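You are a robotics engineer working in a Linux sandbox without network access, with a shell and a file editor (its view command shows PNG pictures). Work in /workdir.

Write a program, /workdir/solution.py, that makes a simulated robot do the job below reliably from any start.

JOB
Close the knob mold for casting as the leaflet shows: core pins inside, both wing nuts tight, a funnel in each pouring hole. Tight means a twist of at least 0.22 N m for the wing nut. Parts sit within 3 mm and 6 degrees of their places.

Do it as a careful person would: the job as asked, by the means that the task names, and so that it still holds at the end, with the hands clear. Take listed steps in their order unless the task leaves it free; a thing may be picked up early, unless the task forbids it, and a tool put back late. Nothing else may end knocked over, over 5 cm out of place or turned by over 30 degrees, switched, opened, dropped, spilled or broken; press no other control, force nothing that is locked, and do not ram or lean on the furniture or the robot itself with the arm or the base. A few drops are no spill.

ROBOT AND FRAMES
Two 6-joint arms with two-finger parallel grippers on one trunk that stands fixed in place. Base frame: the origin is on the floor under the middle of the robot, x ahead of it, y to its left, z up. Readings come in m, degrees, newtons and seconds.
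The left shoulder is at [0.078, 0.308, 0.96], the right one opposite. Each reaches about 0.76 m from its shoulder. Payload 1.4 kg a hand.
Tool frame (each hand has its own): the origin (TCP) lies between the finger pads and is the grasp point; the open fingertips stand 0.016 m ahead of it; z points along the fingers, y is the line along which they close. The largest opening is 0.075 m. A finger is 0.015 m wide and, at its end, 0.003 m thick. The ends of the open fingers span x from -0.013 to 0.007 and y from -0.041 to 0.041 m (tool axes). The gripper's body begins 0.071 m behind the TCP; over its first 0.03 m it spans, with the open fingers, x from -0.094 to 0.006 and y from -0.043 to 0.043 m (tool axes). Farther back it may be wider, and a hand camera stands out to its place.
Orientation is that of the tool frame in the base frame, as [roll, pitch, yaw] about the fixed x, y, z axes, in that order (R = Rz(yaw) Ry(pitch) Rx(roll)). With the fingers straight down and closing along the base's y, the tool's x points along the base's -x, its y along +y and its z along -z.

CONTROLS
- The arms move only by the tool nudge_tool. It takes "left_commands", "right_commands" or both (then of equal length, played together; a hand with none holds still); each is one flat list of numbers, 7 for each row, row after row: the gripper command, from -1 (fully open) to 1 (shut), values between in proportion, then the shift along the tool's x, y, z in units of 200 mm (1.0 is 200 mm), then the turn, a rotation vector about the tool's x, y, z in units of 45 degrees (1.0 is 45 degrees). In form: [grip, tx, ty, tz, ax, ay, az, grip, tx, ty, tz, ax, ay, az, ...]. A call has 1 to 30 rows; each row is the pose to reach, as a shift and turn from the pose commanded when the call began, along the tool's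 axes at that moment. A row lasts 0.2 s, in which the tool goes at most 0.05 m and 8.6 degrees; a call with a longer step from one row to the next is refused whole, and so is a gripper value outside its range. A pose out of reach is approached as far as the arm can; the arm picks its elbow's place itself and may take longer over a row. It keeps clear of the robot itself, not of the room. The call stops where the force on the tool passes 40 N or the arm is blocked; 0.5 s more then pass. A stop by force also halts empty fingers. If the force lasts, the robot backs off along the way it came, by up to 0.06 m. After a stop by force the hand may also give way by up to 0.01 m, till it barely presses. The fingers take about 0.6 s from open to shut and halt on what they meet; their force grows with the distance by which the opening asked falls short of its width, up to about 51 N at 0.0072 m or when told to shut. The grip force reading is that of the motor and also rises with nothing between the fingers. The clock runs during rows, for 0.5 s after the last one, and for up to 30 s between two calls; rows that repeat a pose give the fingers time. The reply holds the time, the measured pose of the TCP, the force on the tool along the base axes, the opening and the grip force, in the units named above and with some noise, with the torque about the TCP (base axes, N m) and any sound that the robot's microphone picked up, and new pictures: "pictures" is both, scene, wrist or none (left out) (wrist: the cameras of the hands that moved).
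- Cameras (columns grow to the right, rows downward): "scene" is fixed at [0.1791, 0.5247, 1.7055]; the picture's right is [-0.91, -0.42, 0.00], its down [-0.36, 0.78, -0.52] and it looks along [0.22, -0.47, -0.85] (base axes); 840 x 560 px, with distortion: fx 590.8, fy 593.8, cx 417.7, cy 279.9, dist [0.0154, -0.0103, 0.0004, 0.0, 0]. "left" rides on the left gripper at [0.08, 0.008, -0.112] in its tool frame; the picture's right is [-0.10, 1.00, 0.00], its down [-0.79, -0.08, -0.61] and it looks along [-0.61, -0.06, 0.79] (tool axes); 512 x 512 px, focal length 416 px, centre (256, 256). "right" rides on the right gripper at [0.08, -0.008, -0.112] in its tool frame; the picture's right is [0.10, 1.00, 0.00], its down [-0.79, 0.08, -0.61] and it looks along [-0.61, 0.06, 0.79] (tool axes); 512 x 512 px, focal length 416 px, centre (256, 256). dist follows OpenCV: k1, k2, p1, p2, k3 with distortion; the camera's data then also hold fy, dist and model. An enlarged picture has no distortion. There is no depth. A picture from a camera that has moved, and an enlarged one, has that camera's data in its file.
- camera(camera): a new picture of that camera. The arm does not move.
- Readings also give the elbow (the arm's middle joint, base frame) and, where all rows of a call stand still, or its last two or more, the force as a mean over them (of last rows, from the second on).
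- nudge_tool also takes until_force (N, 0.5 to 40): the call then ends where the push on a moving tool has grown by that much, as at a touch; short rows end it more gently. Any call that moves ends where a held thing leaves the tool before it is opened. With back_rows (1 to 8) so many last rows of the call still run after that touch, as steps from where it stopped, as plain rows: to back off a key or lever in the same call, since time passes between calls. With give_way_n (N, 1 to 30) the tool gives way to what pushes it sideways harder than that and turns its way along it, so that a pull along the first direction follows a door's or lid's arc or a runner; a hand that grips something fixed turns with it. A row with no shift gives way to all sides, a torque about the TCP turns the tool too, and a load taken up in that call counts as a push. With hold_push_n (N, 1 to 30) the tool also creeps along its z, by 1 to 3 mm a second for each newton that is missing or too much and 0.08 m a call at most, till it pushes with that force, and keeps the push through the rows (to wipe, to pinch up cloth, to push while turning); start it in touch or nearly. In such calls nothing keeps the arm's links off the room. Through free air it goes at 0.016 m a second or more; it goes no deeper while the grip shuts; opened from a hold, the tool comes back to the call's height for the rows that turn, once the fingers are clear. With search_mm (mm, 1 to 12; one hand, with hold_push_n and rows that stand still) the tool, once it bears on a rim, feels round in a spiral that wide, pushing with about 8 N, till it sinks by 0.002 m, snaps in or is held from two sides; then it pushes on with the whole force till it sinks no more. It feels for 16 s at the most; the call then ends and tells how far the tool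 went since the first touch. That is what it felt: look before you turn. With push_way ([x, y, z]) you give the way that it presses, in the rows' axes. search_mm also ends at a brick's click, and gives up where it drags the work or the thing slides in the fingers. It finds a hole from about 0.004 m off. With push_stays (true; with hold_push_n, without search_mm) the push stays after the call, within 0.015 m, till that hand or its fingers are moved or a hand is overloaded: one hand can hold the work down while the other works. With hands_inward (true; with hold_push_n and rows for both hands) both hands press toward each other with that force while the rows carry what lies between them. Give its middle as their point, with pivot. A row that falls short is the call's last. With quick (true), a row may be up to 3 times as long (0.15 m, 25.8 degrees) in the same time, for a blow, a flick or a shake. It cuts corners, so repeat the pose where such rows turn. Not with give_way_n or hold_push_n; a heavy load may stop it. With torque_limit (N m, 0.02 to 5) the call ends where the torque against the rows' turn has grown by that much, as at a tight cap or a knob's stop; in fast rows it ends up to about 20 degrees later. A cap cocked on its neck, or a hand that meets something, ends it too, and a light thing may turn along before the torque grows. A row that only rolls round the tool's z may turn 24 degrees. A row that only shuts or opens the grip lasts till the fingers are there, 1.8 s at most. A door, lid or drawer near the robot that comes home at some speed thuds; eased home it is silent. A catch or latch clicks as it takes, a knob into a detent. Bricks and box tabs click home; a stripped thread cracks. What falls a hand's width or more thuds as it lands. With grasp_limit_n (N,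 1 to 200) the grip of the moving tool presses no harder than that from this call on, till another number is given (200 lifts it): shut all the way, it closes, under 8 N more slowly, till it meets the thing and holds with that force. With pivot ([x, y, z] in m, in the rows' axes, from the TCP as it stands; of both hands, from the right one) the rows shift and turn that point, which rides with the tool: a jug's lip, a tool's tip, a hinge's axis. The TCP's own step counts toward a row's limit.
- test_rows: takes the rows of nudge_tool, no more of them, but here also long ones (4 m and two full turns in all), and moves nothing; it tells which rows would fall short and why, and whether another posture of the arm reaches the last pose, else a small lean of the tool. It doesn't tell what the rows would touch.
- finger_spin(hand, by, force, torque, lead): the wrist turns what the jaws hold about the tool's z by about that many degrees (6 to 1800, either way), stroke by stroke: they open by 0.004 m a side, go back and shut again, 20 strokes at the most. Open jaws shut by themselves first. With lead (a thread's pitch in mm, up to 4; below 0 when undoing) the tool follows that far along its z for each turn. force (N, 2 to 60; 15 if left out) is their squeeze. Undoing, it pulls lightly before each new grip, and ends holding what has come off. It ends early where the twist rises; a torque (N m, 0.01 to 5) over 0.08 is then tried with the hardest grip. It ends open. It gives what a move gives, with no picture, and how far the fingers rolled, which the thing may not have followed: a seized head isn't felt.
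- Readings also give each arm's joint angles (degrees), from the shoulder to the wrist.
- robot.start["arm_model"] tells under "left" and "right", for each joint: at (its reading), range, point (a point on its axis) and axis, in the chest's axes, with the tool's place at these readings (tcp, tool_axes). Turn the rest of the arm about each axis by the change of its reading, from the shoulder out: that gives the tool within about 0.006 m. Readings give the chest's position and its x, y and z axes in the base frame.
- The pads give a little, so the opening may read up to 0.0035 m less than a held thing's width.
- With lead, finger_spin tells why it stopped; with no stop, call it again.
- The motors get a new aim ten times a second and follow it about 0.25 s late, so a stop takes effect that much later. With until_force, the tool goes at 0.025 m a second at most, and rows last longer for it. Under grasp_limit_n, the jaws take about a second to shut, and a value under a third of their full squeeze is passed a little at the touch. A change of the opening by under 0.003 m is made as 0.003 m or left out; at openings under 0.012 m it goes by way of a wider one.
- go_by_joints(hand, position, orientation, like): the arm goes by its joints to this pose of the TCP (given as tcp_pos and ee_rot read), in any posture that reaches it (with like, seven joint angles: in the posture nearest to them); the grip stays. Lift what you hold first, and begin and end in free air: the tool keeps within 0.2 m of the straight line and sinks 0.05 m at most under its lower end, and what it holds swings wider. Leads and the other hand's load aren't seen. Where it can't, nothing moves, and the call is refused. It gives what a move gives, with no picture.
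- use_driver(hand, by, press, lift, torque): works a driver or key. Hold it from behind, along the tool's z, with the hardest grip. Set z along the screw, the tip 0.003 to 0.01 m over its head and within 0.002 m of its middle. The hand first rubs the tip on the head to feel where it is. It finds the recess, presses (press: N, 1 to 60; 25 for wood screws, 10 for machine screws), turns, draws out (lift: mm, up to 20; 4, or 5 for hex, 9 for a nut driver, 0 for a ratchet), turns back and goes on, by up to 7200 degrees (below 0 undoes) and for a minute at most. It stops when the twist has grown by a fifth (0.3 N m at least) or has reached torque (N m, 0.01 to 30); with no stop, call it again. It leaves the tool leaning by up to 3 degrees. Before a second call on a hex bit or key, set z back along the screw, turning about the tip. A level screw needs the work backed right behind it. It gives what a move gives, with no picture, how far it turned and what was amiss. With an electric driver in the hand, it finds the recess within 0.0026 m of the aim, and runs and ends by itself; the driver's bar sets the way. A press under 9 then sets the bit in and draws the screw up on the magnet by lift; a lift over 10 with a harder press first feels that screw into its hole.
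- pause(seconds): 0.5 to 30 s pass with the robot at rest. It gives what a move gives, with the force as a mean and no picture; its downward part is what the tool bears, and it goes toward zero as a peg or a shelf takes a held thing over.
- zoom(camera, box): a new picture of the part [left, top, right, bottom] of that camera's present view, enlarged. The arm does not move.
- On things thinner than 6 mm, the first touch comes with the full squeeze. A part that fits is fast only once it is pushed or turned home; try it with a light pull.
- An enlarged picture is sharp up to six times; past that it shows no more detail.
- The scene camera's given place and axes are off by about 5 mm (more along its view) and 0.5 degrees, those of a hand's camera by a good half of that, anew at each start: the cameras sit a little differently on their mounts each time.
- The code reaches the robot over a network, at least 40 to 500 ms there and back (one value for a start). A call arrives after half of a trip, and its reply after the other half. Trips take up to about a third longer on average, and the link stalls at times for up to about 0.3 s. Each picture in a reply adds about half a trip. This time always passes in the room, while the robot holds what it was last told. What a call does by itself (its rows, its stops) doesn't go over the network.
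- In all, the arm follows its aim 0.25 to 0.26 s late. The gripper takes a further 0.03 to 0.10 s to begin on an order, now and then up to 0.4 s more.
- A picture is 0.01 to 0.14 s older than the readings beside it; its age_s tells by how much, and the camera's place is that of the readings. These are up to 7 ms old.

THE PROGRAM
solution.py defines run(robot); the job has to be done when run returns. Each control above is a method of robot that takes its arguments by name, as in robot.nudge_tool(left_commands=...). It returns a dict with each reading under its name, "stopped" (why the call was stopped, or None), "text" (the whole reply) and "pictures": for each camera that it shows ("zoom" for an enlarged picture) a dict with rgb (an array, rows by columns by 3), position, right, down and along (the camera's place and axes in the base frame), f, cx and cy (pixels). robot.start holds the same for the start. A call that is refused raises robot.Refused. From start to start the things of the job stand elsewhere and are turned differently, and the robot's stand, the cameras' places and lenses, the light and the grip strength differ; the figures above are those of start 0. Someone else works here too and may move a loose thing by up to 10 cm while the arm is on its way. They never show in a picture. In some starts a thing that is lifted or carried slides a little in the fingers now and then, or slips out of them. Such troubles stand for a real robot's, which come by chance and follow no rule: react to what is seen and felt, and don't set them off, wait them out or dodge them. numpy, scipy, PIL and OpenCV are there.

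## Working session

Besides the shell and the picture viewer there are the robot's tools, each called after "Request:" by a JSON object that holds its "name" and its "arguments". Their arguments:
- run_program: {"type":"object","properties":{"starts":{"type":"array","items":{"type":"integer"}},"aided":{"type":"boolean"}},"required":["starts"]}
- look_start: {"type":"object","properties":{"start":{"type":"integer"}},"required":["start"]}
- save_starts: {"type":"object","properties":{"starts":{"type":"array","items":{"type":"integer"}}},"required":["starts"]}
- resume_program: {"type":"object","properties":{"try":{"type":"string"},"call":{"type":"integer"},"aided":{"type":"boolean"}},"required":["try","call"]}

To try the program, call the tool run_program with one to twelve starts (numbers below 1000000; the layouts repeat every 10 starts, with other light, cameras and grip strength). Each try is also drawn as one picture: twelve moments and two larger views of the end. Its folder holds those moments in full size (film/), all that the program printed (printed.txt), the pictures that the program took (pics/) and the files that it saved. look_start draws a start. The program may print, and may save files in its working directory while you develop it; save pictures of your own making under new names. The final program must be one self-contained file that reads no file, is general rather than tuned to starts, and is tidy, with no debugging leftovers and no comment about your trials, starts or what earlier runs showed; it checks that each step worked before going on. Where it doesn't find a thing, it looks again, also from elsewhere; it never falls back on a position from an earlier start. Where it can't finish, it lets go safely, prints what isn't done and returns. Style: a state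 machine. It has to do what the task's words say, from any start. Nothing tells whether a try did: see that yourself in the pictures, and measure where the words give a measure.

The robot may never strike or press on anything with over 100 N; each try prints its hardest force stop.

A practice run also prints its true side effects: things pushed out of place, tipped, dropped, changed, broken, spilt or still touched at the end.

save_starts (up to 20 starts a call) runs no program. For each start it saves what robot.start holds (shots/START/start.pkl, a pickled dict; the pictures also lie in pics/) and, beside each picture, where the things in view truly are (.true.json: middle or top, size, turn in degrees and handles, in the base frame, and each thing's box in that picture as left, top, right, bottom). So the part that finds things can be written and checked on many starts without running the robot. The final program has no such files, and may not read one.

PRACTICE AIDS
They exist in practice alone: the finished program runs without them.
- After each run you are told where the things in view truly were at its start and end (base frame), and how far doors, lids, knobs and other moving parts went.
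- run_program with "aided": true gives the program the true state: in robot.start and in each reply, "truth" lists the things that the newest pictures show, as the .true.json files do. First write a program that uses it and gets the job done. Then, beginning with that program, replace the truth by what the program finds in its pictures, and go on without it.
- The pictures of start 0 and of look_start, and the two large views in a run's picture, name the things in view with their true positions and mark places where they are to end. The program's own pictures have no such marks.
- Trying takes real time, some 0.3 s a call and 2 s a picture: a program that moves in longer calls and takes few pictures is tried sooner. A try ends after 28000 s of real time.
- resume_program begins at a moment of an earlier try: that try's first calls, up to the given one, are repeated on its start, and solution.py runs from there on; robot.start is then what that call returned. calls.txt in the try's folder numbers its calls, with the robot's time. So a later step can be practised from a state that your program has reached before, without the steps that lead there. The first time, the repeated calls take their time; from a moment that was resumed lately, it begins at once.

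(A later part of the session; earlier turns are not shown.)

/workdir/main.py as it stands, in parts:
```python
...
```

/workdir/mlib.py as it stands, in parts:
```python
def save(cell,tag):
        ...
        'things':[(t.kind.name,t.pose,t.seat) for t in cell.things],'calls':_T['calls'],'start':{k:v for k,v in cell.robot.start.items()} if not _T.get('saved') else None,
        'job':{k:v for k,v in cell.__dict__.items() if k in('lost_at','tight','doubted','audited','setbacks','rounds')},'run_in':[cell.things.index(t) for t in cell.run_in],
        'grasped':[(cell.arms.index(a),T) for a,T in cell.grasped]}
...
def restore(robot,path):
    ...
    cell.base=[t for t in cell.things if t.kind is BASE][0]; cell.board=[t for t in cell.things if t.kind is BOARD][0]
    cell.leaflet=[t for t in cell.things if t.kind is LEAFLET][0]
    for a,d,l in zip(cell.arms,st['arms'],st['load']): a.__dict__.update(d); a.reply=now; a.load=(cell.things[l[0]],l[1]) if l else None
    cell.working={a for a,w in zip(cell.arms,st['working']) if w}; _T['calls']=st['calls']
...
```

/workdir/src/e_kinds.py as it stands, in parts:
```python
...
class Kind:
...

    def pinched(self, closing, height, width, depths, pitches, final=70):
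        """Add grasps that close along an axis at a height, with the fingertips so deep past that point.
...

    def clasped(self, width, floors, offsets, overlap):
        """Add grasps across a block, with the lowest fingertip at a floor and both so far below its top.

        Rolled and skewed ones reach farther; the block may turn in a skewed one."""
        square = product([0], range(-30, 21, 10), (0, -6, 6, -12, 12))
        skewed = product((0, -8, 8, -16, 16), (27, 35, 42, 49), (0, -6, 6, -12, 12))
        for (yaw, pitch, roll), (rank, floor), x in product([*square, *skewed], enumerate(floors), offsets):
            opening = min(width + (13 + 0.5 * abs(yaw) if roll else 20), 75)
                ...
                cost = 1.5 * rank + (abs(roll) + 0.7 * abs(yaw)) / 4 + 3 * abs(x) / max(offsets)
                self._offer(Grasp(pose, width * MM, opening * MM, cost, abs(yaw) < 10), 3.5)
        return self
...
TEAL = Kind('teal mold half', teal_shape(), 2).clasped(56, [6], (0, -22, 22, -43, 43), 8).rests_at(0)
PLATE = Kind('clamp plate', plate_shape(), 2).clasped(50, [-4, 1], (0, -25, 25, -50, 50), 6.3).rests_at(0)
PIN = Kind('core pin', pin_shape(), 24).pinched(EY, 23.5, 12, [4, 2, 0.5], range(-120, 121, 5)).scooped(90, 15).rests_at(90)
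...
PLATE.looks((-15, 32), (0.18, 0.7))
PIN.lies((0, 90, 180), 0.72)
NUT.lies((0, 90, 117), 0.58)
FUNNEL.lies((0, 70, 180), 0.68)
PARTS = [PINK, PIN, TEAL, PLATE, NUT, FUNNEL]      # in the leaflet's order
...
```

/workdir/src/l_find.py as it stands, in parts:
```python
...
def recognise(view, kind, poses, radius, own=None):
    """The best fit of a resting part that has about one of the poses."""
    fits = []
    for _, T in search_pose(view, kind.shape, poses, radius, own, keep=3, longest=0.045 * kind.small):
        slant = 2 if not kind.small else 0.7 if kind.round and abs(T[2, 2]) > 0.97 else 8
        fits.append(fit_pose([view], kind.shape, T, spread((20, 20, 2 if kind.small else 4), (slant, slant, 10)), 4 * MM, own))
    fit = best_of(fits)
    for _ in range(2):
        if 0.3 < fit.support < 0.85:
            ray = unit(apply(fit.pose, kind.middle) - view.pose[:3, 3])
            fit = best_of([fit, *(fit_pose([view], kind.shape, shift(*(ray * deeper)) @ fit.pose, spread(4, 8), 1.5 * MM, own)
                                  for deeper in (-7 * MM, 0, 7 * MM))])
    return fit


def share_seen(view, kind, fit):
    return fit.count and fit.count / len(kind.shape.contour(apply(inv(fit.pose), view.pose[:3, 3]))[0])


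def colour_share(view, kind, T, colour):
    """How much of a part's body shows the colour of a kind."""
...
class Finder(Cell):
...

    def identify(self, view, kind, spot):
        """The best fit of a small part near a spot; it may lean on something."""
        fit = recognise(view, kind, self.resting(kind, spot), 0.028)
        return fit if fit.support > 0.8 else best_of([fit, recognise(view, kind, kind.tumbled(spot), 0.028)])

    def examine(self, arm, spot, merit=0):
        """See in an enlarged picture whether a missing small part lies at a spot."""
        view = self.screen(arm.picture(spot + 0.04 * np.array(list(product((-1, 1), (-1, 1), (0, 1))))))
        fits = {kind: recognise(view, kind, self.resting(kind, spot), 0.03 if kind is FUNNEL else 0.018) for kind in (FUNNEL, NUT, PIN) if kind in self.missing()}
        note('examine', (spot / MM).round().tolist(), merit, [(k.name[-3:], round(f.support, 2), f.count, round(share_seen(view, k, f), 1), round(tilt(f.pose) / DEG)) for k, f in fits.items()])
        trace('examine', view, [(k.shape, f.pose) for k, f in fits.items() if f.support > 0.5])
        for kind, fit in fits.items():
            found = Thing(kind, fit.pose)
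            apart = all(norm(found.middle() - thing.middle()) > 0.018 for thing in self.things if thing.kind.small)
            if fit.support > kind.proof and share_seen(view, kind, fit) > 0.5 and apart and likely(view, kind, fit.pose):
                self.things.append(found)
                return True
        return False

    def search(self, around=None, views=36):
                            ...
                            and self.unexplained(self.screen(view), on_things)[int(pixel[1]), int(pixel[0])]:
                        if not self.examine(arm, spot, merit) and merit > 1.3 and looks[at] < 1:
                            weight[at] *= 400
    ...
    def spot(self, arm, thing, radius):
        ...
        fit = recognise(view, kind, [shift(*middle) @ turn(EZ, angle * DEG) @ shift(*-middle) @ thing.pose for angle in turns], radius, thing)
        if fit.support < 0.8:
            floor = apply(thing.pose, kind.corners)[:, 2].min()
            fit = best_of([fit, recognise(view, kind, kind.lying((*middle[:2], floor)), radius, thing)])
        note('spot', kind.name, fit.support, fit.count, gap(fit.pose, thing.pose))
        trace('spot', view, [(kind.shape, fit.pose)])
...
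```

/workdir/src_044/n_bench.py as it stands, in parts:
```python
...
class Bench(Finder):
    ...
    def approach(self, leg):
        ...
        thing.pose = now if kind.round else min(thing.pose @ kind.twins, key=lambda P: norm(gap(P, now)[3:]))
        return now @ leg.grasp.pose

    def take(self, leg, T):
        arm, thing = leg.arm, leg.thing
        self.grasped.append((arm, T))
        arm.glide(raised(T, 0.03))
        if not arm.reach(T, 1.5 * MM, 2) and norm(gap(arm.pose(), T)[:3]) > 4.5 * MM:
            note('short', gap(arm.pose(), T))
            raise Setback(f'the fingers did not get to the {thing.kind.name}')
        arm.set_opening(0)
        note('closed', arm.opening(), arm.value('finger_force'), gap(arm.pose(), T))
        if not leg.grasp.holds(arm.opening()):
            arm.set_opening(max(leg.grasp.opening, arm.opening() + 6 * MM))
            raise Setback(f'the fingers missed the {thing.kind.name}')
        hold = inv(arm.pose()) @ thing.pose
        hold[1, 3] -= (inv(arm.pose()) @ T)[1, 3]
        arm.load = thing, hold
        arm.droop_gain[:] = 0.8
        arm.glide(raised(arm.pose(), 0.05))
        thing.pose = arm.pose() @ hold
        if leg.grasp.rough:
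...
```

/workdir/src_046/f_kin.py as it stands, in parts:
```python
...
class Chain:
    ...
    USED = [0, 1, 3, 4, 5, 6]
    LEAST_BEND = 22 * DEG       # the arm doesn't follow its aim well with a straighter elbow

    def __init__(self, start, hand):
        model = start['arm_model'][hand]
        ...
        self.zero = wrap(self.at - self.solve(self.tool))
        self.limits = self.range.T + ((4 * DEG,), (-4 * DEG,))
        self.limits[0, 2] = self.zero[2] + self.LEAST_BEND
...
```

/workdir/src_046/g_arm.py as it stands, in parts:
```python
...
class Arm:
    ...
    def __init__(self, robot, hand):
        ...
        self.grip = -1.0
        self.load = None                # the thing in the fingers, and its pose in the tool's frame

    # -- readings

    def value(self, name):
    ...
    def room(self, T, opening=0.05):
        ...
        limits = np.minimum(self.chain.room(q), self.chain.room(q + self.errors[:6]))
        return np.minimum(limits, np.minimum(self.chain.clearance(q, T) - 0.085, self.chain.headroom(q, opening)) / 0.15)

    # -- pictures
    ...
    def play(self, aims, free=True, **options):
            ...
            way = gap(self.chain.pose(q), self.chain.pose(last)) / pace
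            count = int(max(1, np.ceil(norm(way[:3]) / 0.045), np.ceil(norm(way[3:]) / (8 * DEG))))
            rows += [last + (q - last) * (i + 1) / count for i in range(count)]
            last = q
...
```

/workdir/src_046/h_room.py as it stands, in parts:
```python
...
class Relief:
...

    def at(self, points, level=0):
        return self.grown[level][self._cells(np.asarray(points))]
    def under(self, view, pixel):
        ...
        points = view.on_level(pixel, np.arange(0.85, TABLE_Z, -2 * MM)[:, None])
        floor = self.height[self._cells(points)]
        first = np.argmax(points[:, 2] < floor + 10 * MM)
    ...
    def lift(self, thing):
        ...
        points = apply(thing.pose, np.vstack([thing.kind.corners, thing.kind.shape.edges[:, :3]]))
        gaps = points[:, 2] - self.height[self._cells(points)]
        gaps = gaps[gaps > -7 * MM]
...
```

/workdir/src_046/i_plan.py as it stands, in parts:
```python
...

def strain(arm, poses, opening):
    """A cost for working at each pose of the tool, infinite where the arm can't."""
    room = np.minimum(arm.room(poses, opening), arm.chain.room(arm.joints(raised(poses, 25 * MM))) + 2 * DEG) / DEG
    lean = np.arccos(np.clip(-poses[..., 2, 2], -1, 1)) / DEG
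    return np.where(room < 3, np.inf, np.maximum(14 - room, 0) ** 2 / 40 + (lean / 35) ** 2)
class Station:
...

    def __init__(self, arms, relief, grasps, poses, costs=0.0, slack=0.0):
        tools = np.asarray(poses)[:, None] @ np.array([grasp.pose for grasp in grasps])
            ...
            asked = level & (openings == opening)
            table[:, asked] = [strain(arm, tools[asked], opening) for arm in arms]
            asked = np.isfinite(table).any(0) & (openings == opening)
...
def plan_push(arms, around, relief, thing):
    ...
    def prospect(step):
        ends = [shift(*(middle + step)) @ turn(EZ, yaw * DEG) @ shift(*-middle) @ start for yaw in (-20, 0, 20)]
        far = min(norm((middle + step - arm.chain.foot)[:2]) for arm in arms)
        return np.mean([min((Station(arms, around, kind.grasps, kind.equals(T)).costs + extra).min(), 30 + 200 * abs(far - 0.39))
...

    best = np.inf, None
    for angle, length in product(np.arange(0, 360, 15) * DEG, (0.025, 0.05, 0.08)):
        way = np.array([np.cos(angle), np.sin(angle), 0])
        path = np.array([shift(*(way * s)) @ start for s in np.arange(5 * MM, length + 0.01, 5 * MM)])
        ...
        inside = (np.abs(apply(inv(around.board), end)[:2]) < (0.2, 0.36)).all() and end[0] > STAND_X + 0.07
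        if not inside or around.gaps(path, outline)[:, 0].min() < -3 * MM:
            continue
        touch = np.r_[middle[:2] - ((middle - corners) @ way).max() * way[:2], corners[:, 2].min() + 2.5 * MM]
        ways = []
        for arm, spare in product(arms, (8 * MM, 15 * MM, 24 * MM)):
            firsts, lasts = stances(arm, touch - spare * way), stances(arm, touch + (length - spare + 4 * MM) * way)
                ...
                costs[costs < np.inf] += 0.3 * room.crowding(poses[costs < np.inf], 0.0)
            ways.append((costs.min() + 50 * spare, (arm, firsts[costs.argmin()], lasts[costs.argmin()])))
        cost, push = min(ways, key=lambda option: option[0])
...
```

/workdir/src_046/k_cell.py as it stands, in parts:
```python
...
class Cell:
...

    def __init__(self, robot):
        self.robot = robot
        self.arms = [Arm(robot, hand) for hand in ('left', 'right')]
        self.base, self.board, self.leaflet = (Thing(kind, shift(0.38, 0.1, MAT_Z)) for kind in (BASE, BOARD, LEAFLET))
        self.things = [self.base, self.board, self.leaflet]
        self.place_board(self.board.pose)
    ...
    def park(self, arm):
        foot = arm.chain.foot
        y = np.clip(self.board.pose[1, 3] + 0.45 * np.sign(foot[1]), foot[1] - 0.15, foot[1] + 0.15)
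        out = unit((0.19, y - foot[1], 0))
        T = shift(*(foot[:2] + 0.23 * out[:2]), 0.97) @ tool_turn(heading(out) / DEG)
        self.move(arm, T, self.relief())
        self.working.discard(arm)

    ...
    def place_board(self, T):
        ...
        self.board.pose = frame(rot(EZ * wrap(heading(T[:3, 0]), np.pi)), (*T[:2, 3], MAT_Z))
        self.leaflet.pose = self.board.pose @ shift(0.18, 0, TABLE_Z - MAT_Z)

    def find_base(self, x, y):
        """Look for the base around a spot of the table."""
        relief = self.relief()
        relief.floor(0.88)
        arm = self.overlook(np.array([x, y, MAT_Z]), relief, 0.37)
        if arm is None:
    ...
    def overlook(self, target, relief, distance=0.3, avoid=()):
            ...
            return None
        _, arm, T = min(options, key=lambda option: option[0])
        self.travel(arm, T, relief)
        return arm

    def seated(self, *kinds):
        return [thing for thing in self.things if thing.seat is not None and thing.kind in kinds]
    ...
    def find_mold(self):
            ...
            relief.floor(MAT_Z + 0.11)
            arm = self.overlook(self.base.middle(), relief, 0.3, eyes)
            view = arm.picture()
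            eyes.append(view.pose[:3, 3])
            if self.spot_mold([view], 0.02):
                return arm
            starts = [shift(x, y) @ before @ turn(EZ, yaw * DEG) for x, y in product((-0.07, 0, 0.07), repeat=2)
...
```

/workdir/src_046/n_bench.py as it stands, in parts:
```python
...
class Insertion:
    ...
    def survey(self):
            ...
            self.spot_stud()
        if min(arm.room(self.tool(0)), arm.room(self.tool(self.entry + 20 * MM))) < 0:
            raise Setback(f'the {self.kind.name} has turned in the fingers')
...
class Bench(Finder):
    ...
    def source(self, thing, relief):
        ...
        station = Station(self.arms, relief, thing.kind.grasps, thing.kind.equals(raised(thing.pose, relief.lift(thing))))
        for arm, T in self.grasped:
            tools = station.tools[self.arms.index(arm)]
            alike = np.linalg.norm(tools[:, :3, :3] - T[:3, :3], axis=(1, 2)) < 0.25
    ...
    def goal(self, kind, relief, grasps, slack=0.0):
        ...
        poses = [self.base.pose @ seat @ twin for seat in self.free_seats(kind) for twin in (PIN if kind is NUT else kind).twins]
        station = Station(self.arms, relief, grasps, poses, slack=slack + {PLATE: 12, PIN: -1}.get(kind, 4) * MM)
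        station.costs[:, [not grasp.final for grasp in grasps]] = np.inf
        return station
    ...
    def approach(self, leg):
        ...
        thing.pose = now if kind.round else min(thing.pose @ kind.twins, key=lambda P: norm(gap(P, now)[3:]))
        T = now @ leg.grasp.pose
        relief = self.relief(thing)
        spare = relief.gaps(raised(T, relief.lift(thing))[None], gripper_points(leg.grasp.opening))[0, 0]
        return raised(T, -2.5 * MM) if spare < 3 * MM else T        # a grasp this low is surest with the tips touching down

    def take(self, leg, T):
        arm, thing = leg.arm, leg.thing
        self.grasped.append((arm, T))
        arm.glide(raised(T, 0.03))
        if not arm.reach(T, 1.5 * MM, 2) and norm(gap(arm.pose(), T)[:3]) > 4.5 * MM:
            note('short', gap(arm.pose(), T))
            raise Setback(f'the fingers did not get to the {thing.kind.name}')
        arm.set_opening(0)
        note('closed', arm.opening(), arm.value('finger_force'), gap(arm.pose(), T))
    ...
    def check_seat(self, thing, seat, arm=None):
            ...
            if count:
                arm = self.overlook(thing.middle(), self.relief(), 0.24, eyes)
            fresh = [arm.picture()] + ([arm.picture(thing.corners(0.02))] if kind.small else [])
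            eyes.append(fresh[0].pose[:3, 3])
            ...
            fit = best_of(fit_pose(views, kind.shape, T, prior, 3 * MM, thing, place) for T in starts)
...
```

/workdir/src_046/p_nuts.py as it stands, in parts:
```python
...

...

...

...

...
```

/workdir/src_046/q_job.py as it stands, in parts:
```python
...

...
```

```bash
cd /workdir; cat lgs.sh; for s in 70 71 72 75; do echo == $s; grep -E "plan (clamp|teal|pink)|push|SETBACK|approach.*|PLACED (clamp|teal|pink)" runs/046_start$s/log.txt | grep -vE "^\S+ \S+ approach" | cut -c1-150 | head -16; done
```

```text
#!/bin/bash
# logs of the last batch: lgs.sh grep-pattern [width]
n=$(ls /workdir/runs | tail -1 | cut -c1-3); for d in /workdir/runs/${n}_*; do echo "== $(basename $d)"; grep -E "$1" $d/log.txt | cut -c1-${2:-200}; done
== 70
[110 263s] plan pink mold half left 0.647 True w 0.056 lean put 20 part tilt 0
[162 348s] PLACED pink mold half 1 0.997 415 [-0. 0.4 -0.3 -0.4 0.1 0. ]
[164 353s] PLACED pink mold half 2 0.979 848 [-0. 0.9 -0.1 0.8 0.1 0. ]
[319 542s] plan teal mold half left 2.89 True w 0.056 lean put 27.7 part tilt 0.193
[321 548s] SETBACK TAKE the teal mold half is not where it was
[324 554s] plan teal mold half left 0.663 True w 0.056 lean put 20 part tilt 0.193
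[349 596s] PLACED teal mold half 1 0.995 206 [0.2 -0.8 -0.1 0.2 0.2 0.6]
[351 601s] PLACED teal mold half 2 0.992 481 [0.2 -0.7 -0.3 0.4 0.1 0.6]
[351 601s] plan clamp plate right 11.4 True w 0.05 lean put 49.4 part tilt 0.158
[363 631s] SETBACK INSERT the mold is not where it was
[375 649s] PLACED teal mold half 1 0.98 235 [-0.1 -0.2 -0.2 -0.1 -0.1 0.1]
[379 664s] PLACED teal mold half 2 0.972 501 [-0.1 -0.1 -0.2 0.2 -0. 0. ]
[379 664s] plan clamp plate right 5.26 True w 0.05 lean put 37 part tilt 0.253
[408 717s] PLACED clamp plate 1 0.91 203 [-0.1 -0.6 1.6 -0.6 2.3 -0.4]
[412 732s] PLACED clamp plate 2 0.872 398 [-1.6 -1.1 1. -1.7 0.5 -0.1]
[414 739s] PLACED clamp plate 3 0.814 651 [-0.3 -1.4 -0.7 -0.6 -0.3 0.2]
== 71
[115 280s] plan pink mold half left 1.24 True w 0.056 lean put 27 part tilt 0
[202 423s] PLACED pink mold half 1 0.983 438 [0.1 -0.4 0.2 0.1 0.2 0.2]
[206 439s] PLACED pink mold half 2 0.981 872 [0.3 -0.1 -0.2 0.3 -0. 0.1]
[240 498s] SETBACK TAKE there is no way on with the core pin
[273 541s] plan teal mold half right 23 False w 0.056 lean put 49 part tilt 0
[290 580s] plan teal mold half left 1.59 True w 0.056 lean put 27.1 part tilt 0.507
[319 630s] PLACED teal mold half 1 0.989 234 [0.6 0.2 -0.7 0.4 -0.2 0.2]
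[323 646s] PLACED teal mold half 2 0.99 472 [0.3 -0.1 -0.2 -0. -0.1 0.2]
[325 685s] push clamp plate right [648.0, -149.0, 764.0] [-46.8 -27. 0. 0. 0. 0. ] 40
[335 734s] push clamp plate right [639.0, -152.0, 765.0] [-28. -7.5 0. 0. 0. 0. ] 32
[360 782s] plan clamp plate right 28.8 False w 0.05 lean put 49 part tilt 0
[377 814s] plan clamp plate right 4.28 True w 0.05 lean put 35.6 part tilt 0.206
[388 837s] SETBACK INSERT the clamp plate has turned in the fingers
[400 855s] PLACED teal mold half 1 0.995 215 [-0.1 0. -0.2 0. -0.1 -0.1]
[404 871s] PLACED teal mold half 2 0.986 451 [0. -0.2 0. -0.4 -0.1 -0.1]
[404 871s] plan clamp plate right 5.8 True w 0.05 lean put 29.4 part tilt 0.0855
== 72
[93 223s] plan pink mold half left 0.669 True w 0.056 lean put 20 part tilt 0
[130 287s] PLACED pink mold half 1 0.997 417 [0.4 0.4 -0.3 -0.5 0.2 0. ]
[132 292s] PLACED pink mold half 2 0.984 849 [0.4 0.9 -0.1 0.9 0.1 0. ]
[190 371s] plan teal mold half left 9.26 True w 0.056 lean put 44.1 part tilt 1.2
[192 382s] plan teal mold half left 9.05 True w 0.056 lean put 50.8 part tilt 1.2
[300 543s] SETBACK INSERT the teal mold half does not go in
[317 566s] plan teal mold half left 9.45 True w 0.056 lean put 43.6 part tilt 0.664
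[365 646s] PLACED teal mold half 1 0.995 207 [0.2 -0.9 -0.2 0.2 0.2 0.3]
[367 651s] PLACED teal mold half 2 0.984 478 [0.2 -0.8 -0.3 0.4 0.1 0.3]
[369 691s] push clamp plate right [637.0, -116.0, 763.0] [-14. -52.2 0. 0. 0. 0. ] 40
[395 774s] push clamp plate right [631.0, -147.0, 762.0] [-52.2 14. 0. 0. 0. 0. ] 32
[404 785s] plan clamp plate right 8.26 True w 0.05 lean put 43.2 part tilt 0.172
[415 804s] SETBACK INSERT the mold is not where it was
[427 820s] PLACED teal mold half 1 1 234 [-0.2 -0.2 -0. 0.2 0. -0. ]
[432 838s] PLACED teal mold half 2 0.987 479 [-0.1 -0.4 0.3 -0.2 0. -0. ]
[432 838s] plan clamp plate right 8.84 True w 0.05 lean put 23 part tilt 0.205
== 75
[71 195s] push wing nut right [645.0, -17.0, 756.0] [-27. 46.8 0. 0. 0. 0. ] 40
[97 271s] plan pink mold half left 0.721 True w 0.056 lean put 20 part tilt 0
[120 311s] PLACED pink mold half 1 0.995 411 [0.5 0.4 -0.4 -0.4 0.3 0.1]
[122 316s] PLACED pink mold half 2 0.978 851 [0.5 0.6 -0.4 0.3 -0. 0. ]
[173 393s] plan teal mold half left 1.23 True w 0.056 lean put 27.6 part tilt 0.637
[203 448s] PLACED teal mold half 1 0.98 234 [0.1 0.2 -0.5 0.2 -0.1 -0.1]
[207 464s] PLACED teal mold half 2 0.97 446 [-0.1 0. -0.2 0.1 -0. -0.1]
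[208 497s] push clamp plate right [633.0, -150.0, 763.0] [-46.8 -27. 0. 0. 0. 0. ] 40
[218 542s] push clamp plate right [620.0, -155.0, 763.0] [-46.8 -27. 0. 0. 0. 0. ] 32
[226 553s] plan clamp plate right 5.28 True w 0.05 lean put 29.6 part tilt 0.23
[231 563s] SETBACK TAKE the fingers did not get to the clamp plate
[232 565s] plan clamp plate right 6.83 True w 0.05 lean put 23.4 part tilt 0.23
[278 636s] PLACED clamp plate 1 0.933 195 [-0.6 -0.8 1.4 -0.9 0.9 -0.1]
[282 652s] PLACED clamp plate 2 0.932 383 [0. -1.5 0.3 -3.5 0. -0. ]
[284 659s] PLACED clamp plate 3 0.902 674 [0.1 -1.7 -1.2 1.9 0.2 -0. ]
[284 659s] SETBACK INSERT the clamp plate does not sit right
```

```bash
cd /workdir; cat > t.py <<'EOF'
from ed import *
# --- finding
sub('src/l_find.py',[
('''    fits = []
    for _, T in search_pose(view, kind.shape, poses, radius, own, keep=3, longest=0.045 * kind.small):
        slant = 2 if not kind.small else 0.7 if kind.round and abs(T[2, 2]) > 0.97 else 8
        fits.append(fit_pose([view], kind.shape, T, spread((20, 20, 2 if kind.small else 4), (slant, slant, 10)), 4 * MM, own))
    fit = best_of(fits)
    for _ in range(2):
        if 0.3 < fit.support < 0.85:
            ray = unit(apply(fit.pose, kind.middle) - view.pose[:3, 3])
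            fit = best_of([fit, *(fit_pose([view], kind.shape, shift(*(ray * deeper)) @ fit.pose, spread(4, 8), 1.5 * MM, own)
                                  for deeper in (-7 * MM, 0, 7 * MM))])
    return fit
''','''    fits = []
    for _, T in search_pose(view, kind.shape, poses, radius, own, keep=3, longest=0.045 * kind.small):
        slant = 2 if not kind.small else 0.7 if kind.round and abs(T[2, 2]) > 0.97 else 8
        fits.append(fit_pose([view], kind.shape, T, spread((20, 20, 2 if kind.small else 4), (slant, slant, 10)), 4 * MM, own))
    fit = soundest(view, kind, fits)
    for _ in range(2):
        if 0.3 < fit.support < 0.85:
            ray = unit(apply(fit.pose, kind.middle) - view.pose[:3, 3])
            fits += [fit_pose([view], kind.shape, shift(*(ray * deeper)) @ fit.pose, spread(4, 8), 1.5 * MM, own)
                     for deeper in (-7 * MM, 0, 7 * MM)]
            fit = soundest(view, kind, fits)
    return fit


def soundest(view, kind, fits):
    """The best of some fits, where those count less that have most of the part out of sight."""
    return max(fits, key=lambda fit: fit.support * min(share_seen(view, kind, fit), 0.5), default=best_of([]))
'''),
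('''    def identify(self, view, kind, spot):
        """The best fit of a small part near a spot; it may lean on something."""
        fit = recognise(view, kind, self.resting(kind, spot), 0.028)
        return fit if fit.support > 0.8 else best_of([fit, recognise(view, kind, kind.tumbled(spot), 0.028)])

    def examine(self, arm, spot, merit=0):
        """See in an enlarged picture whether a missing small part lies at a spot."""
        view = self.screen(arm.picture(spot + 0.04 * np.array(list(product((-1, 1), (-1, 1), (0, 1))))))
        fits = {kind: recognise(view, kind, self.resting(kind, spot), 0.03 if kind is FUNNEL else 0.018) for kind in (FUNNEL, NUT, PIN) if kind in self.missing()}
        note('examine', (spot / MM).round().tolist(), merit, [(k.name[-3:], round(f.support, 2), f.count, round(share_seen(view, k, f), 1), round(tilt(f.pose) / DEG)) for k, f in fits.items()])
        trace('examine', view, [(k.shape, f.pose) for k, f in fits.items() if f.support > 0.5])
        for kind, fit in fits.items():
            found = Thing(kind, fit.pose)
            apart = all(norm(found.middle() - thing.middle()) > 0.018 for thing in self.things if thing.kind.small)
            if fit.support > kind.proof and share_seen(view, kind, fit) > 0.5 and apart and likely(view, kind, fit.pose):
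                self.things.append(found)
                return True
        return False
''','''    def identify(self, view, spot, thorough):
        """The missing small part that a picture shows near a spot, or None. If thorough, also one that leans on something."""
        finds = []
        for leaning in (False, True)[:1 + thorough]:
            for kind in (kind for kind in self.missing() if kind.small):
                fit = recognise(view, kind, kind.tumbled(spot) if leaning else self.resting(kind, spot), 0.028)
                found, seen = Thing(kind, fit.pose), share_seen(view, kind, fit)
                note('   try', kind.name, fit.support, seen, tilt(fit.pose) / DEG) if fit.support > 0.6 else None
                apart = all(norm(found.middle() - thing.middle()) > 0.018 for thing in self.things if thing.kind.small)
                if seen > 0.5 and fit.support > kind.proof + 0.25 * (1 - seen) and apart and likely(view, kind, fit.pose):
                    finds.append((fit.support + 0.15 * (kind is not PIN), found))
            if any(merit > 0.94 for merit, _ in finds):
                break
        return max(finds, key=lambda find: find[0], default=(0, None))[1]

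    def examine(self, arm, spot, thorough):
        """See in an enlarged picture whether a missing small part lies at a spot."""
        view = self.screen(arm.picture(spot + 0.04 * np.array(list(product((-1, 1), (-1, 1), (0, 1))))))
        found = self.identify(view, spot, thorough)
        note('examine', (spot / MM).round().tolist(), thorough, found and found.kind.name)
        trace('examine', view, [(found.shape, found.pose)] if found else [])
        if found:
            self.things.append(found)
        return found is not None
'''),
('if not self.examine(arm, spot, merit) and merit > 1.3','if not self.examine(arm, spot, bool(merit > 1.0)) and merit > 1.3'),
('''        if fit.support < 0.8:
            floor = apply(thing.pose, kind.corners)[:, 2].min()
            fit = best_of([fit, recognise(view, kind, kind.lying((*middle[:2], floor)), radius, thing)])
''','''        floor = (*middle[:2], apply(thing.pose, kind.corners)[:, 2].min())
        for poses, enough in ((kind.lying, 0.8), (kind.tumbled, 0.7 * kind.small)):
            if fit.support < enough:
                fit = soundest(view, kind, [fit, recognise(view, kind, poses(floor), radius, thing)])
'''),
])
sub('src/e_kinds.py',[
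('PIN.lies((0, 90, 180), 0.72)','PIN.lies((0, 90, 180), 0.79)'),('NUT.lies((0, 90, 117), 0.58)','NUT.lies((0, 90, 117), 0.66)'),
('FUNNEL.lies((0, 70, 180), 0.68)','FUNNEL.lies((0, 70, 180), 0.66)'),
('pitches, final=70):','pitches, final=56):'),
('''    def clasped(self, width, floors, offsets, overlap):
        """Add grasps across a block, with the lowest fingertip at a floor and both so far below its top.

        Rolled and skewed ones reach farther; the block may turn in a skewed one."""
        square = product([0], range(-30, 21, 10), (0, -6, 6, -12, 12))
        skewed = product((0, -8, 8, -16, 16), (27, 35, 42, 49), (0, -6, 6, -12, 12))
''','''    def clasped(self, width, floors, offsets, overlap, slanted=(27, 35, 42, 49)):
        """Add grasps across a block, with the lowest fingertip at a floor and both so far below its top.

        Slanted, rolled and skewed ones reach farther, but the block may turn in them."""
        square = product([0], range(-30, 21, 10), (0, -6, 6, -12, 12))
        skewed = product((0, -8, 8, -16, 16), slanted, (0, -6, 6, -12, 12))
'''),
('cost, abs(yaw) < 10), 3.5)','cost, abs(yaw) < 10 and pitch < 40), 3.5)'),
('(0, -25, 25, -50, 50), 6.3)','(0, -25, 25, -50, 50), 6.3, (27, 35))'),
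])
# --- arm
sub('src/f_kin.py',[
('''    LEAST_BEND = 22 * DEG       # the arm doesn't follow its aim well with a straighter elbow
''','''    LEAST_BEND = 22 * DEG       # the arm doesn't follow its aim well with a straighter elbow
    MOST_SWAY = 58 * DEG        # or with the hand bent farther to the side
'''),
('''        self.limits = self.range.T''','''        self.range[4] = np.clip(self.range[4], self.zero[4] - self.MOST_SWAY, self.zero[4] + self.MOST_SWAY)
        self.limits = self.range.T'''),
])
sub('src/g_arm.py',[
('''        self.load = None                # the thing in the fingers, and its pose in the tool's frame
''','''        self.load = None                # the thing in the fingers, and its pose in the tool's frame
        self.side = np.sign(self.chain.foot[1])
        self.berth = self.fence = None  # the tool's pose when parked, and the y at which the other arm's room begins
'''),
('''        return np.minimum(limits, np.minimum(self.chain.clearance(q, T) - 0.085, self.chain.headroom(q, opening)) / 0.15)
''','''        across = np.min([self.side * (T[..., 1, 3] - back * T[..., 1, 2] - self.fence) for back in (0, 0.17)], axis=0)
        gaps = np.min([self.chain.clearance(q, T) - 0.085, self.chain.headroom(q, opening), across], axis=0)
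        return np.minimum(limits, gaps / 0.15)
'''),
('''            count = int(max(1, np.ceil(norm(way[:3]) / 0.045), np.ceil(norm(way[3:]) / (8 * DEG))))
            rows +=''','''            angle = max(norm(way[3:]), np.abs(q - last).max() / pace)
            count = int(max(1, np.ceil(norm(way[:3]) / 0.045), np.ceil(angle / (8 * DEG))))
            rows +='''),
])
sub('src/k_cell.py',[
('''        foot = arm.chain.foot
        y = np.clip(self.board.pose[1, 3] + 0.45 * np.sign(foot[1]), foot[1] - 0.15, foot[1] + 0.15)
        out = unit((0.19, y - foot[1], 0))
        T = shift(*(foot[:2] + 0.23 * out[:2]), 0.97) @ tool_turn(heading(out) / DEG)
        self.move(arm, T, self.relief())
''','''        self.move(arm, arm.berth, self.relief())
'''),
('''        self.leaflet.pose = self.board.pose @ shift(0.18, 0, TABLE_Z - MAT_Z)
''','''        self.leaflet.pose = self.board.pose @ shift(0.18, 0, TABLE_Z - MAT_Z)
        for arm, other in zip(self.arms, self.arms[::-1]):
            foot = arm.chain.foot
            out = unit((0.19, np.clip(T[1, 3] + 0.54 * arm.side - foot[1], -0.15, 0.15), 0))
            arm.berth = shift(*(foot[:2] + 0.23 * out[:2]), 0.97) @ tool_turn(heading(out) / DEG)
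            other.fence = arm.berth[1, 3] - 0.19 * arm.side
'''),
('''        _, arm, T = min(options, key=lambda option: option[0])
        self.travel(arm, T, relief)
        return arm
''','''        _, arm, T = min(options, key=lambda option: option[0])
        with suppress(Setback):         # a picture from where the arm has got to will do
            self.travel(arm, T, relief)
        return arm
'''),
('''            arm = self.overlook(self.base.middle(), relief, 0.3, eyes)
            view = arm.picture()
''','''            arm = self.overlook(self.base.middle(), relief, 0.3, eyes)
            if arm is None:
                break
            view = arm.picture()
'''),
])
# --- planning
sub('src/i_plan.py',[
('''def strain(arm, poses, opening):
    """A cost for working at each pose of the tool, infinite where the arm can't."""
    room = np.minimum(arm.room(poses, opening), arm.chain.room(arm.joints(raised(poses, 25 * MM))) + 2 * DEG) / DEG
''','''def strain(arm, poses, opening, rise=25 * MM):
    """A cost for working at each pose of the tool and up to a rise above it, infinite where the arm can't."""
    room = np.minimum(arm.room(poses, opening), arm.chain.room(arm.joints(raised(poses, rise))) + 2 * DEG) / DEG
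'''),
('costs=0.0, slack=0.0):','costs=0.0, slack=0.0, rise=25 * MM):'),
('[strain(arm, tools[asked], opening) for arm','[strain(arm, tools[asked], opening, rise) for arm'),
('''    best = np.inf, None
    for angle, length in product(np.arange(0, 360, 15) * DEG, (0.025, 0.05, 0.08)):
''','''    def borne(way, length):
        """Whether the thing's middle is still over what it rests on, a little past the end of a push."""
        line = middle + (length + 6 * MM) * way + np.outer(np.linspace(-1, 1, 60), np.cross(EZ, way)) * span
        return around.top(line).max() > bottom - 4 * MM

    bottom, span = corners[:, 2].min(), 0.4 * np.ptp(kind.corners[:, 0])
    if kind.small:
        angles, lengths = np.arange(0, 360, 15) * DEG, (0.025, 0.05, 0.08)
    else:
        angles, lengths = heading(start[:3, 0]) + np.arange(4) * np.pi / 2, (0.013, 0.019, 0.025, 0.05)
    best = np.inf, None
    for angle, length in product(angles, lengths):
'''),
('''        if not inside or around.gaps(path, outline)[:, 0].min() < -3 * MM:
            continue
        touch = np.r_[middle[:2] - ((middle - corners) @ way).max() * way[:2], corners[:, 2].min() + 2.5 * MM]
''','''        if not inside or around.gaps(path, outline)[:, 0].min() < -3 * MM or not (kind.small or borne(way, length)):
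            continue
        touch = middle - ((middle - corners) @ way).max() * way
        touch[2] = bottom + 2.5 * MM if kind.small else max(around.at(touch - 8 * MM * way, 1) + 2.5 * MM, bottom - 3.5 * MM)
'''),
('(8 * MM, 15 * MM, 24 * MM)','np.arange(8, 29, 5) * MM'),
('costs.min() + 50 * spare','costs.min() + 70 * spare'),
])
sub('src/h_room.py',[
('''    def at(self, points, level=0):''','''    def top(self, points):
        return self.height[self._cells(np.asarray(points))]

    def at(self, points, level=0):'''),
('floor = self.height[self._cells(points)]','floor = self.top(points)'),
('gaps = points[:, 2] - self.height[self._cells(points)]','gaps = points[:, 2] - self.top(points)'),
])
sub('src/n_bench.py',[
('arm.room(self.tool(self.entry + 20 * MM))) < 0:','arm.room(self.tool(self.entry + 20 * MM))) < -3 * DEG:'),
('''        for arm, T in self.grasped:
            tools''','''        if not thing.kind.small and self.on_mold(thing.middle()):       # the shut fingers must not catch the part beneath
            for costs, tools in zip(station.costs, station.tools):
                costs[np.isinf(relief.crowding(tools, thing.kind.grasps[0].width))] = np.inf
        for arm, T in self.grasped:
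            tools'''),
('''        station = Station(self.arms, relief, grasps, poses, slack=slack + {PLATE: 12, PIN: -1}.get(kind, 4) * MM)
''','''        slack += {PLATE: 12, PIN: -1}.get(kind, 4) * MM
        station = Station(self.arms, relief, grasps, poses, slack=slack, rise=kind.entry + 20 * MM)
'''),
('''        T = now @ leg.grasp.pose
        relief = self.relief(thing)
        spare = relief.gaps(raised(T, relief.lift(thing))[None], gripper_points(leg.grasp.opening))[0, 0]
        return raised(T, -2.5 * MM) if spare < 3 * MM else T        # a grasp this low is surest with the tips touching down

    def take(self, leg, T):
        arm, thing = leg.arm, leg.thing
        self.grasped.append((arm, T))
        arm.glide(raised(T, 0.03))
        if not arm.reach(T, 1.5 * MM, 2) and norm(gap(arm.pose(), T)[:3]) > 4.5 * MM:
            note('short', gap(arm.pose(), T))
            raise Setback(f'the fingers did not get to the {thing.kind.name}')
''','''        return now @ leg.grasp.pose

    def straddle(self, leg, T):
        """Bring the open fingers round a thing. A low grasp is surest with the tips touching down."""
        arm, relief = leg.arm, self.relief(leg.thing)
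        low = relief.gaps(raised(T, relief.lift(leg.thing))[None], gripper_points(leg.grasp.opening))[0, 0] < 3 * MM
        arm.glide(raised(T, 0.03))
        arm.reach(raised(T, 7 * MM * low), 1.5 * MM)
        if low:
            arm.glide(raised(T, -2 * MM), 4 * MM, free=False)
        miss = gap(arm.pose(), T)
        note('straddle', low, miss, arm.value('ft_force').tolist())
        if norm(miss[:2]) > 4.5 * MM or abs(miss[2]) > (6.5 if low else 4.5) * MM:
            raise Setback(f'the fingers did not get to the {leg.thing.kind.name}')

    def take(self, leg, T):
        arm, thing = leg.arm, leg.thing
        self.grasped.append((arm, T))
        self.straddle(leg, T)
'''),
('''                arm = self.overlook(thing.middle(), self.relief(), 0.24, eyes)
''','''                arm = self.overlook(thing.middle(), self.relief(), 0.24, eyes) or self.find_mold()
'''),
('''            off = inv(place) @ fit.pose
            note('PLACED\'''','''            if not kind.small:
                level = fit_pose(views, kind.shape, place, spread((3, 3, 0.1), (0.02, 0.02, 3), place[:3, :3]), 2 * MM, thing)
                note('   level', level.support, fit.support, gap(fit.pose, place))
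                fit = level if level.support > max(0.7, fit.support - 0.12) else fit
            off = inv(place) @ fit.pose
            note('PLACED\''''),
])
# --- nuts
sub('src/p_nuts.py',[
('''    def circuit(self, arm''','''    def __init__(self, robot):
        super().__init__(robot)
        self.run_in = set()     # nuts that are down at the plate

    def circuit(self, arm'''),
('''    def spot_nut(self, arm, nut):
        """Measure a nut on its stud; returns how far it has been screwed on since it was last seen, within half a turn."""
        views = [arm.picture()]
        if not self.spot_mold(views, 0.02):
            raise Setback('the mold is not where it was')
        views.append(arm.picture(nut.corners(14 * MM)))
        self.spot_mold(views, 0, 1)
        found = search_pose(views[1], NUT.shape, [nut.pose @ turn(EZ, a * DEG) for a in range(0, 180, 8)], 4 * MM, nut, keep=3)
        fit = best_of(fit_pose(views[1:], NUT.shape, T, spread((1, 1, 1), (1, 1, 8)), 2.5 * MM, nut) for _, T in found)
        on_base = inv(self.base.pose) @ fit.pose
        ray = on_base[:3, 3] - apply(inv(self.base.pose), views[1].pose[:3, 3])
        height = on_base[2, 3] + ray[2] * np.dot(nut.seat[:2, 3] - on_base[:2, 3], ray[:2]) / max(ray[:2] @ ray[:2], 1e-3)
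        note('nut', fit.support, (on_base[:3, 3] / MM).round(1).tolist(), height / MM, heading(on_base[:3, 0]) / DEG)
        trace('nut', views[1], [(NUT.shape, fit.pose), (self.mold(), self.base.pose)])
        if fit.support < 0.45:
            if nut.seat[2, 3] > self.THREADED:
                self.lose(nut)
            raise Setback('a wing nut is not to be seen on its stud')
        turned = wrap(heading(nut.seat[:3, 0]) - heading(on_base[:3, 0]), np.pi)
        nut.seat = frame(flat(on_base)[:3, :3], (*nut.seat[:2, 3], np.clip(height, self.LOWEST, NUT.seats[0][2, 3])))
        nut.pose = self.base.pose @ nut.seat
        return turned
''','''    def sight_nut(self, arm, nut):
        """A fit of a nut on its stud, in the base's frame, from where the hand is."""
        views = [arm.picture()]
        if not self.spot_mold(views, 0.02):
            return best_of([])
        views.append(arm.picture(nut.corners(14 * MM)))
        self.spot_mold(views, 0, 1)
        turns = [nut.pose @ turn(EZ, angle * DEG) for angle in range(0, 180, 8)]
        found = search_pose(views[1], NUT.shape, turns, 5 * MM, nut, keep=5, longest=0.045)
        fit = best_of(fit_pose(views[1:], NUT.shape, T, spread((1, 1, 1), (1, 1, 8)), 2.5 * MM, nut) for _, T in found)
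        on_base = inv(self.base.pose) @ fit.pose
        ray = on_base[:3, 3] - apply(inv(self.base.pose), views[1].pose[:3, 3])
        height = on_base[2, 3] + ray[2] * np.dot(nut.seat[:2, 3] - on_base[:2, 3], ray[:2]) / max(ray[:2] @ ray[:2], 1e-3)
        note('nut', fit.support, (on_base[:3, 3] / MM).round(1).tolist(), height / MM, heading(on_base[:3, 0]) / DEG)
        trace('nut', views[1], [(NUT.shape, fit.pose), (self.mold(), self.base.pose)])
        highest = self.LOWEST + 1.5 * MM if nut in self.run_in else NUT.seats[0][2, 3]
        seat = frame(flat(on_base)[:3, :3], (*nut.seat[:2, 3], np.clip(height, self.LOWEST, highest)))
        return Fit(seat, fit.support, fit.count)

    def spot_nut(self, arm, nut):
        """Measure a nut on its stud; returns how far it has been screwed on since it was last seen, within half a turn."""
        fit = self.sight_nut(arm, nut)
        for other in (4, 10):
            poses = self.circuit(arm, nut, nut.seat[2, 3] + 8 * MM) if fit.support < 0.55 else None
            if poses is not None:
                self.travel(arm, raised(poses[other], 0.035))
                fit = best_of([fit, self.sight_nut(arm, nut)])
        if fit.support < 0.45:
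            if nut.seat[2, 3] > self.THREADED:
                self.lose(nut)
            raise Setback('a wing nut is not to be seen on its stud')
        turned = wrap(heading(nut.seat[:3, 0]) - heading(fit.pose[:3, 0]), np.pi)
        nut.seat, nut.pose = fit.pose, self.base.pose @ fit.pose
        return turned
'''),
('''        poses = self.circuit(arm, nut, height)
        behind''','''        poses = self.circuit(arm, nut, height)
        if poses is None:
            raise Setback('a wing nut is out of reach')
        behind'''),
('''            if stopped or count == strokes:
                break
            last, poses = poses[-1], self.circuit(arm, nut, height - count * self.PITCH / 2)
''','''            last, poses = poses[-1], self.circuit(arm, nut, height - count * self.PITCH / 2)
            if stopped or count == strokes or poses is None:
                break
'''),
('''        from sliding. Tells whether the nut came to withstand the twist."""''','''        from sliding. Tells whether the nut came to withstand the twist, and how far the fingers have turned."""'''),
('        return tight\n','        return tight, at * 15 / 8 * DEG\n'),
])
sub('src/q_job.py',[
('''        self.run_in = set()                     # nuts that are down at the plate
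''',''),
('''            holds = self.tighten(arm, nut)''','''            holds, swept = self.tighten(arm, nut)'''),
('holds, turned / DEG)','holds, swept / DEG, turned / DEG)'),
('abs(turned) < 8 * DEG:','abs(turned) < 8 * DEG and swept < 150 * DEG:'),
])
sub('mlib.py',[("[cell.things.index(t) for t in cell.run_in]","[cell.things.index(t) for t in cell.run_in if t in cell.things]"),
("    cell.leaflet=[t for t in cell.things if t.kind is LEAFLET][0]\n","    cell.leaflet=[t for t in cell.things if t.kind is LEAFLET][0]; keep=cell.leaflet.pose; cell.place_board(cell.board.pose); cell.leaflet.pose=keep\n")])
EOF
python3 t.py; head -22 src/a_geo.py; grep -n "\.at(" src/*.py; cat ed.py
```

```text
from enum import Enum, auto
from functools import lru_cache
from itertools import accumulate, product

import cv2
import numpy as np
from scipy import ndimage
from scipy.spatial import ConvexHull
from scipy.spatial.transform import Rotation

MM = 1e-3
DEG = np.pi / 180
EX, EY, EZ = np.eye(3)


# ---------------------------------------------------------------- frames

def norm(v):
    return float(np.linalg.norm(v))


def unit(v):
src/i_plan.py:131:        touch[2] = bottom + 2.5 * MM if kind.small else max(around.at(touch - 8 * MM * way, 1) + 2.5 * MM, bottom - 3.5 * MM)
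def sub(path, pairs):
    s=open(path).read()
    for a,b in pairs:
        assert a in s,(path,a[:70])
        s=s.replace(a,b)
    open(path,'w').write(s)
def cut(path,a,b,new):
    s=open(path).read(); i=s.index(a); j=s.index(b,i) if b else len(s); open(path,'w').write(s[:i]+new+s[j:])
```

```bash
cd /workdir; sed -i 's/swept < 150 \* DEG/swept < 130 * DEG/' src/q_job.py; sed -i '1i from contextlib import suppress' src/a_geo.py; ./mk.sh main.py && OMP_NUM_THREADS=1 timeout 570 python3 tplan.py
```

```text
0: pink l1/27>27;  pin l1/15>15;  pin l3/40>40; teal l4/35>35(y0r6); PUSH late [-29.   0.]/32[11s] late r4/29>29(y0r-12);  nut l9/30>30[16s]  nut l0/5>5;  nut l12/40>35[14s]  nut r1/20>20; nnel r1/30>30; nnel r3/40>40; 47s
1: pink l1/27>27;  pin l1/15>15;  pin l2/35>35; teal r21/49>49(y-16r0) teal l1/27>27; PUSH late [-29.   0.]/32[11s] late r4/29>29(y0r-12);  nut l9/30>30[16s]  nut l0/5>5;  nut r11/30>30[15s]  nut r1/20>20; nnel r1/30>30; nnel r3/40>40; 50s
2: pink l0/10>10;  pin l1/0>0;  pin l1/10>10; teal l10/37>37(y-8r12); PUSH late [-17.   0.]/32[9s] late r8/37>37(y0r-12);  nut l9/25>35[15s]  nut l0/0>0;  nut l11/30>30[13s]  nut l2/25>25; nnel l0/5>5; nnel r3/40>40; 47s
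3: PUSH  nut [  0. -54.]/24[27s] pink l0/0>0;  pin l1/0>0;  pin l1/0>0; teal l0/0>0; late r1/27>27;  nut l9/30>30[15s]  nut l0/0>0;  nut r9/40>25[13s]  nut l0/0>0; nnel r1/20>20; nnel r8/0>0 nnel l2/35>35; 63s
4:  nut r10/35>25[13s] pink l0/10>10;  pin l1/0>0;  pin l1/0>0; teal l6/29>29(y-8r12); late r2/21>21(y0r-6);  nut r0/5>5;  nut r18/15>12[13s]  nut l11/47>40[15s]  nut l0/0>0; nnel l0/0>0; nnel r0/15>15; 46s
5: PUSH  nut [-38.  38.]/32[39s] PUSH  nut [ 0. 84.]/40[48s]  nut l23/40>13[10s] pink l1/27>27;  pin l1/10>10;  pin l2/25>25; teal l1/27>27; PUSH late [-29.   0.]/32[10s] late r4/29>29(y0r-12);  nut l11/24>55[11s]  nut l0/5>5;  nut l13/42>45[11s]  nut r1/20>20; nnel l1/20>20; nnel r2/35>35; 136s
6: pink l0/0>0;  pin l1/0>0;  pin l1/0>0; teal l0/0>0; late l2/35>35;  nut l9/25>35[15s]  nut l0/0>0;  nut l10/11>40[14s]  nut l0/0>0; nnel l0/10>10; nnel l1/25>25; 35s
7: pink l0/10>10;  pin l1/0>0;  pin l1/0>0; teal l0/0>0; late r1/20>20;  nut r9/30>30[13s]  nut r0/0>0;  nut r9/30>30[13s]  nut l1/0>0; nnel r0/0>0; nnel l0/5>5; 32s
8: pink l0/0>0;  pin l1/0>0;  pin l12/20>20  pin l4/40>50; teal l0/0>0; late l1/20>20;  nut r9/20>40[11s]  nut l0/0>0;  nut r17/15>45[10s]  nut l0/0>0; nnel l1/25>25; nnel l3/40>40; 29s
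9: pink l4/20>20;  pin l1/0>0;  pin r1/5>5; teal l1/10>10; late r1/20>20;  nut r17/20>40[12s]  nut l0/0>0;  nut r21/15>12[11s]  nut r11/42>45[12s]  nut l0/5>5; nnel r0/0>0; nnel r3/25>45; 41s
```

```bash
cd /workdir; cat > t.py <<'EOF'
from ed import *
sub('src/i_plan.py',[('''        ends = [shift(*(middle + step)) @ turn(EZ, yaw * DEG) @ shift(*-middle) @ start for yaw in (-20, 0, 20)]
''','''        stray = (20 if kind.small else 3) * DEG
        ends = [shift(*(middle + step)) @ turn(EZ, yaw) @ shift(*-middle) @ start for yaw in (-stray, 0, stray)]
''')])
EOF
python3 t.py; ./mk.sh main.py && OMP_NUM_THREADS=1 timeout 570 python3 tplan.py 20 | cut -c1-200
```

```text
2: pink l0/10>10;  pin l1/0>0;  pin l1/10>10; teal l10/37>37(y-8r12); PUSH late [-17.   0.]/32[9s] late r8/37>37(y0r-12);  nut l9/25>35[14s]  nut l0/0>0;  nut l11/30>30[13s]  nut l2/25>25; nnel l0/5>5
0: pink l1/27>27;  pin l1/15>15;  pin l3/40>40; teal l4/35>35(y0r6); PUSH late [-29.   0.]/32[10s] late r4/29>29(y0r-12);  nut l9/30>30[14s]  nut l0/5>5;  nut l12/40>35[14s]  nut r1/20>20; nnel r1/30>
```

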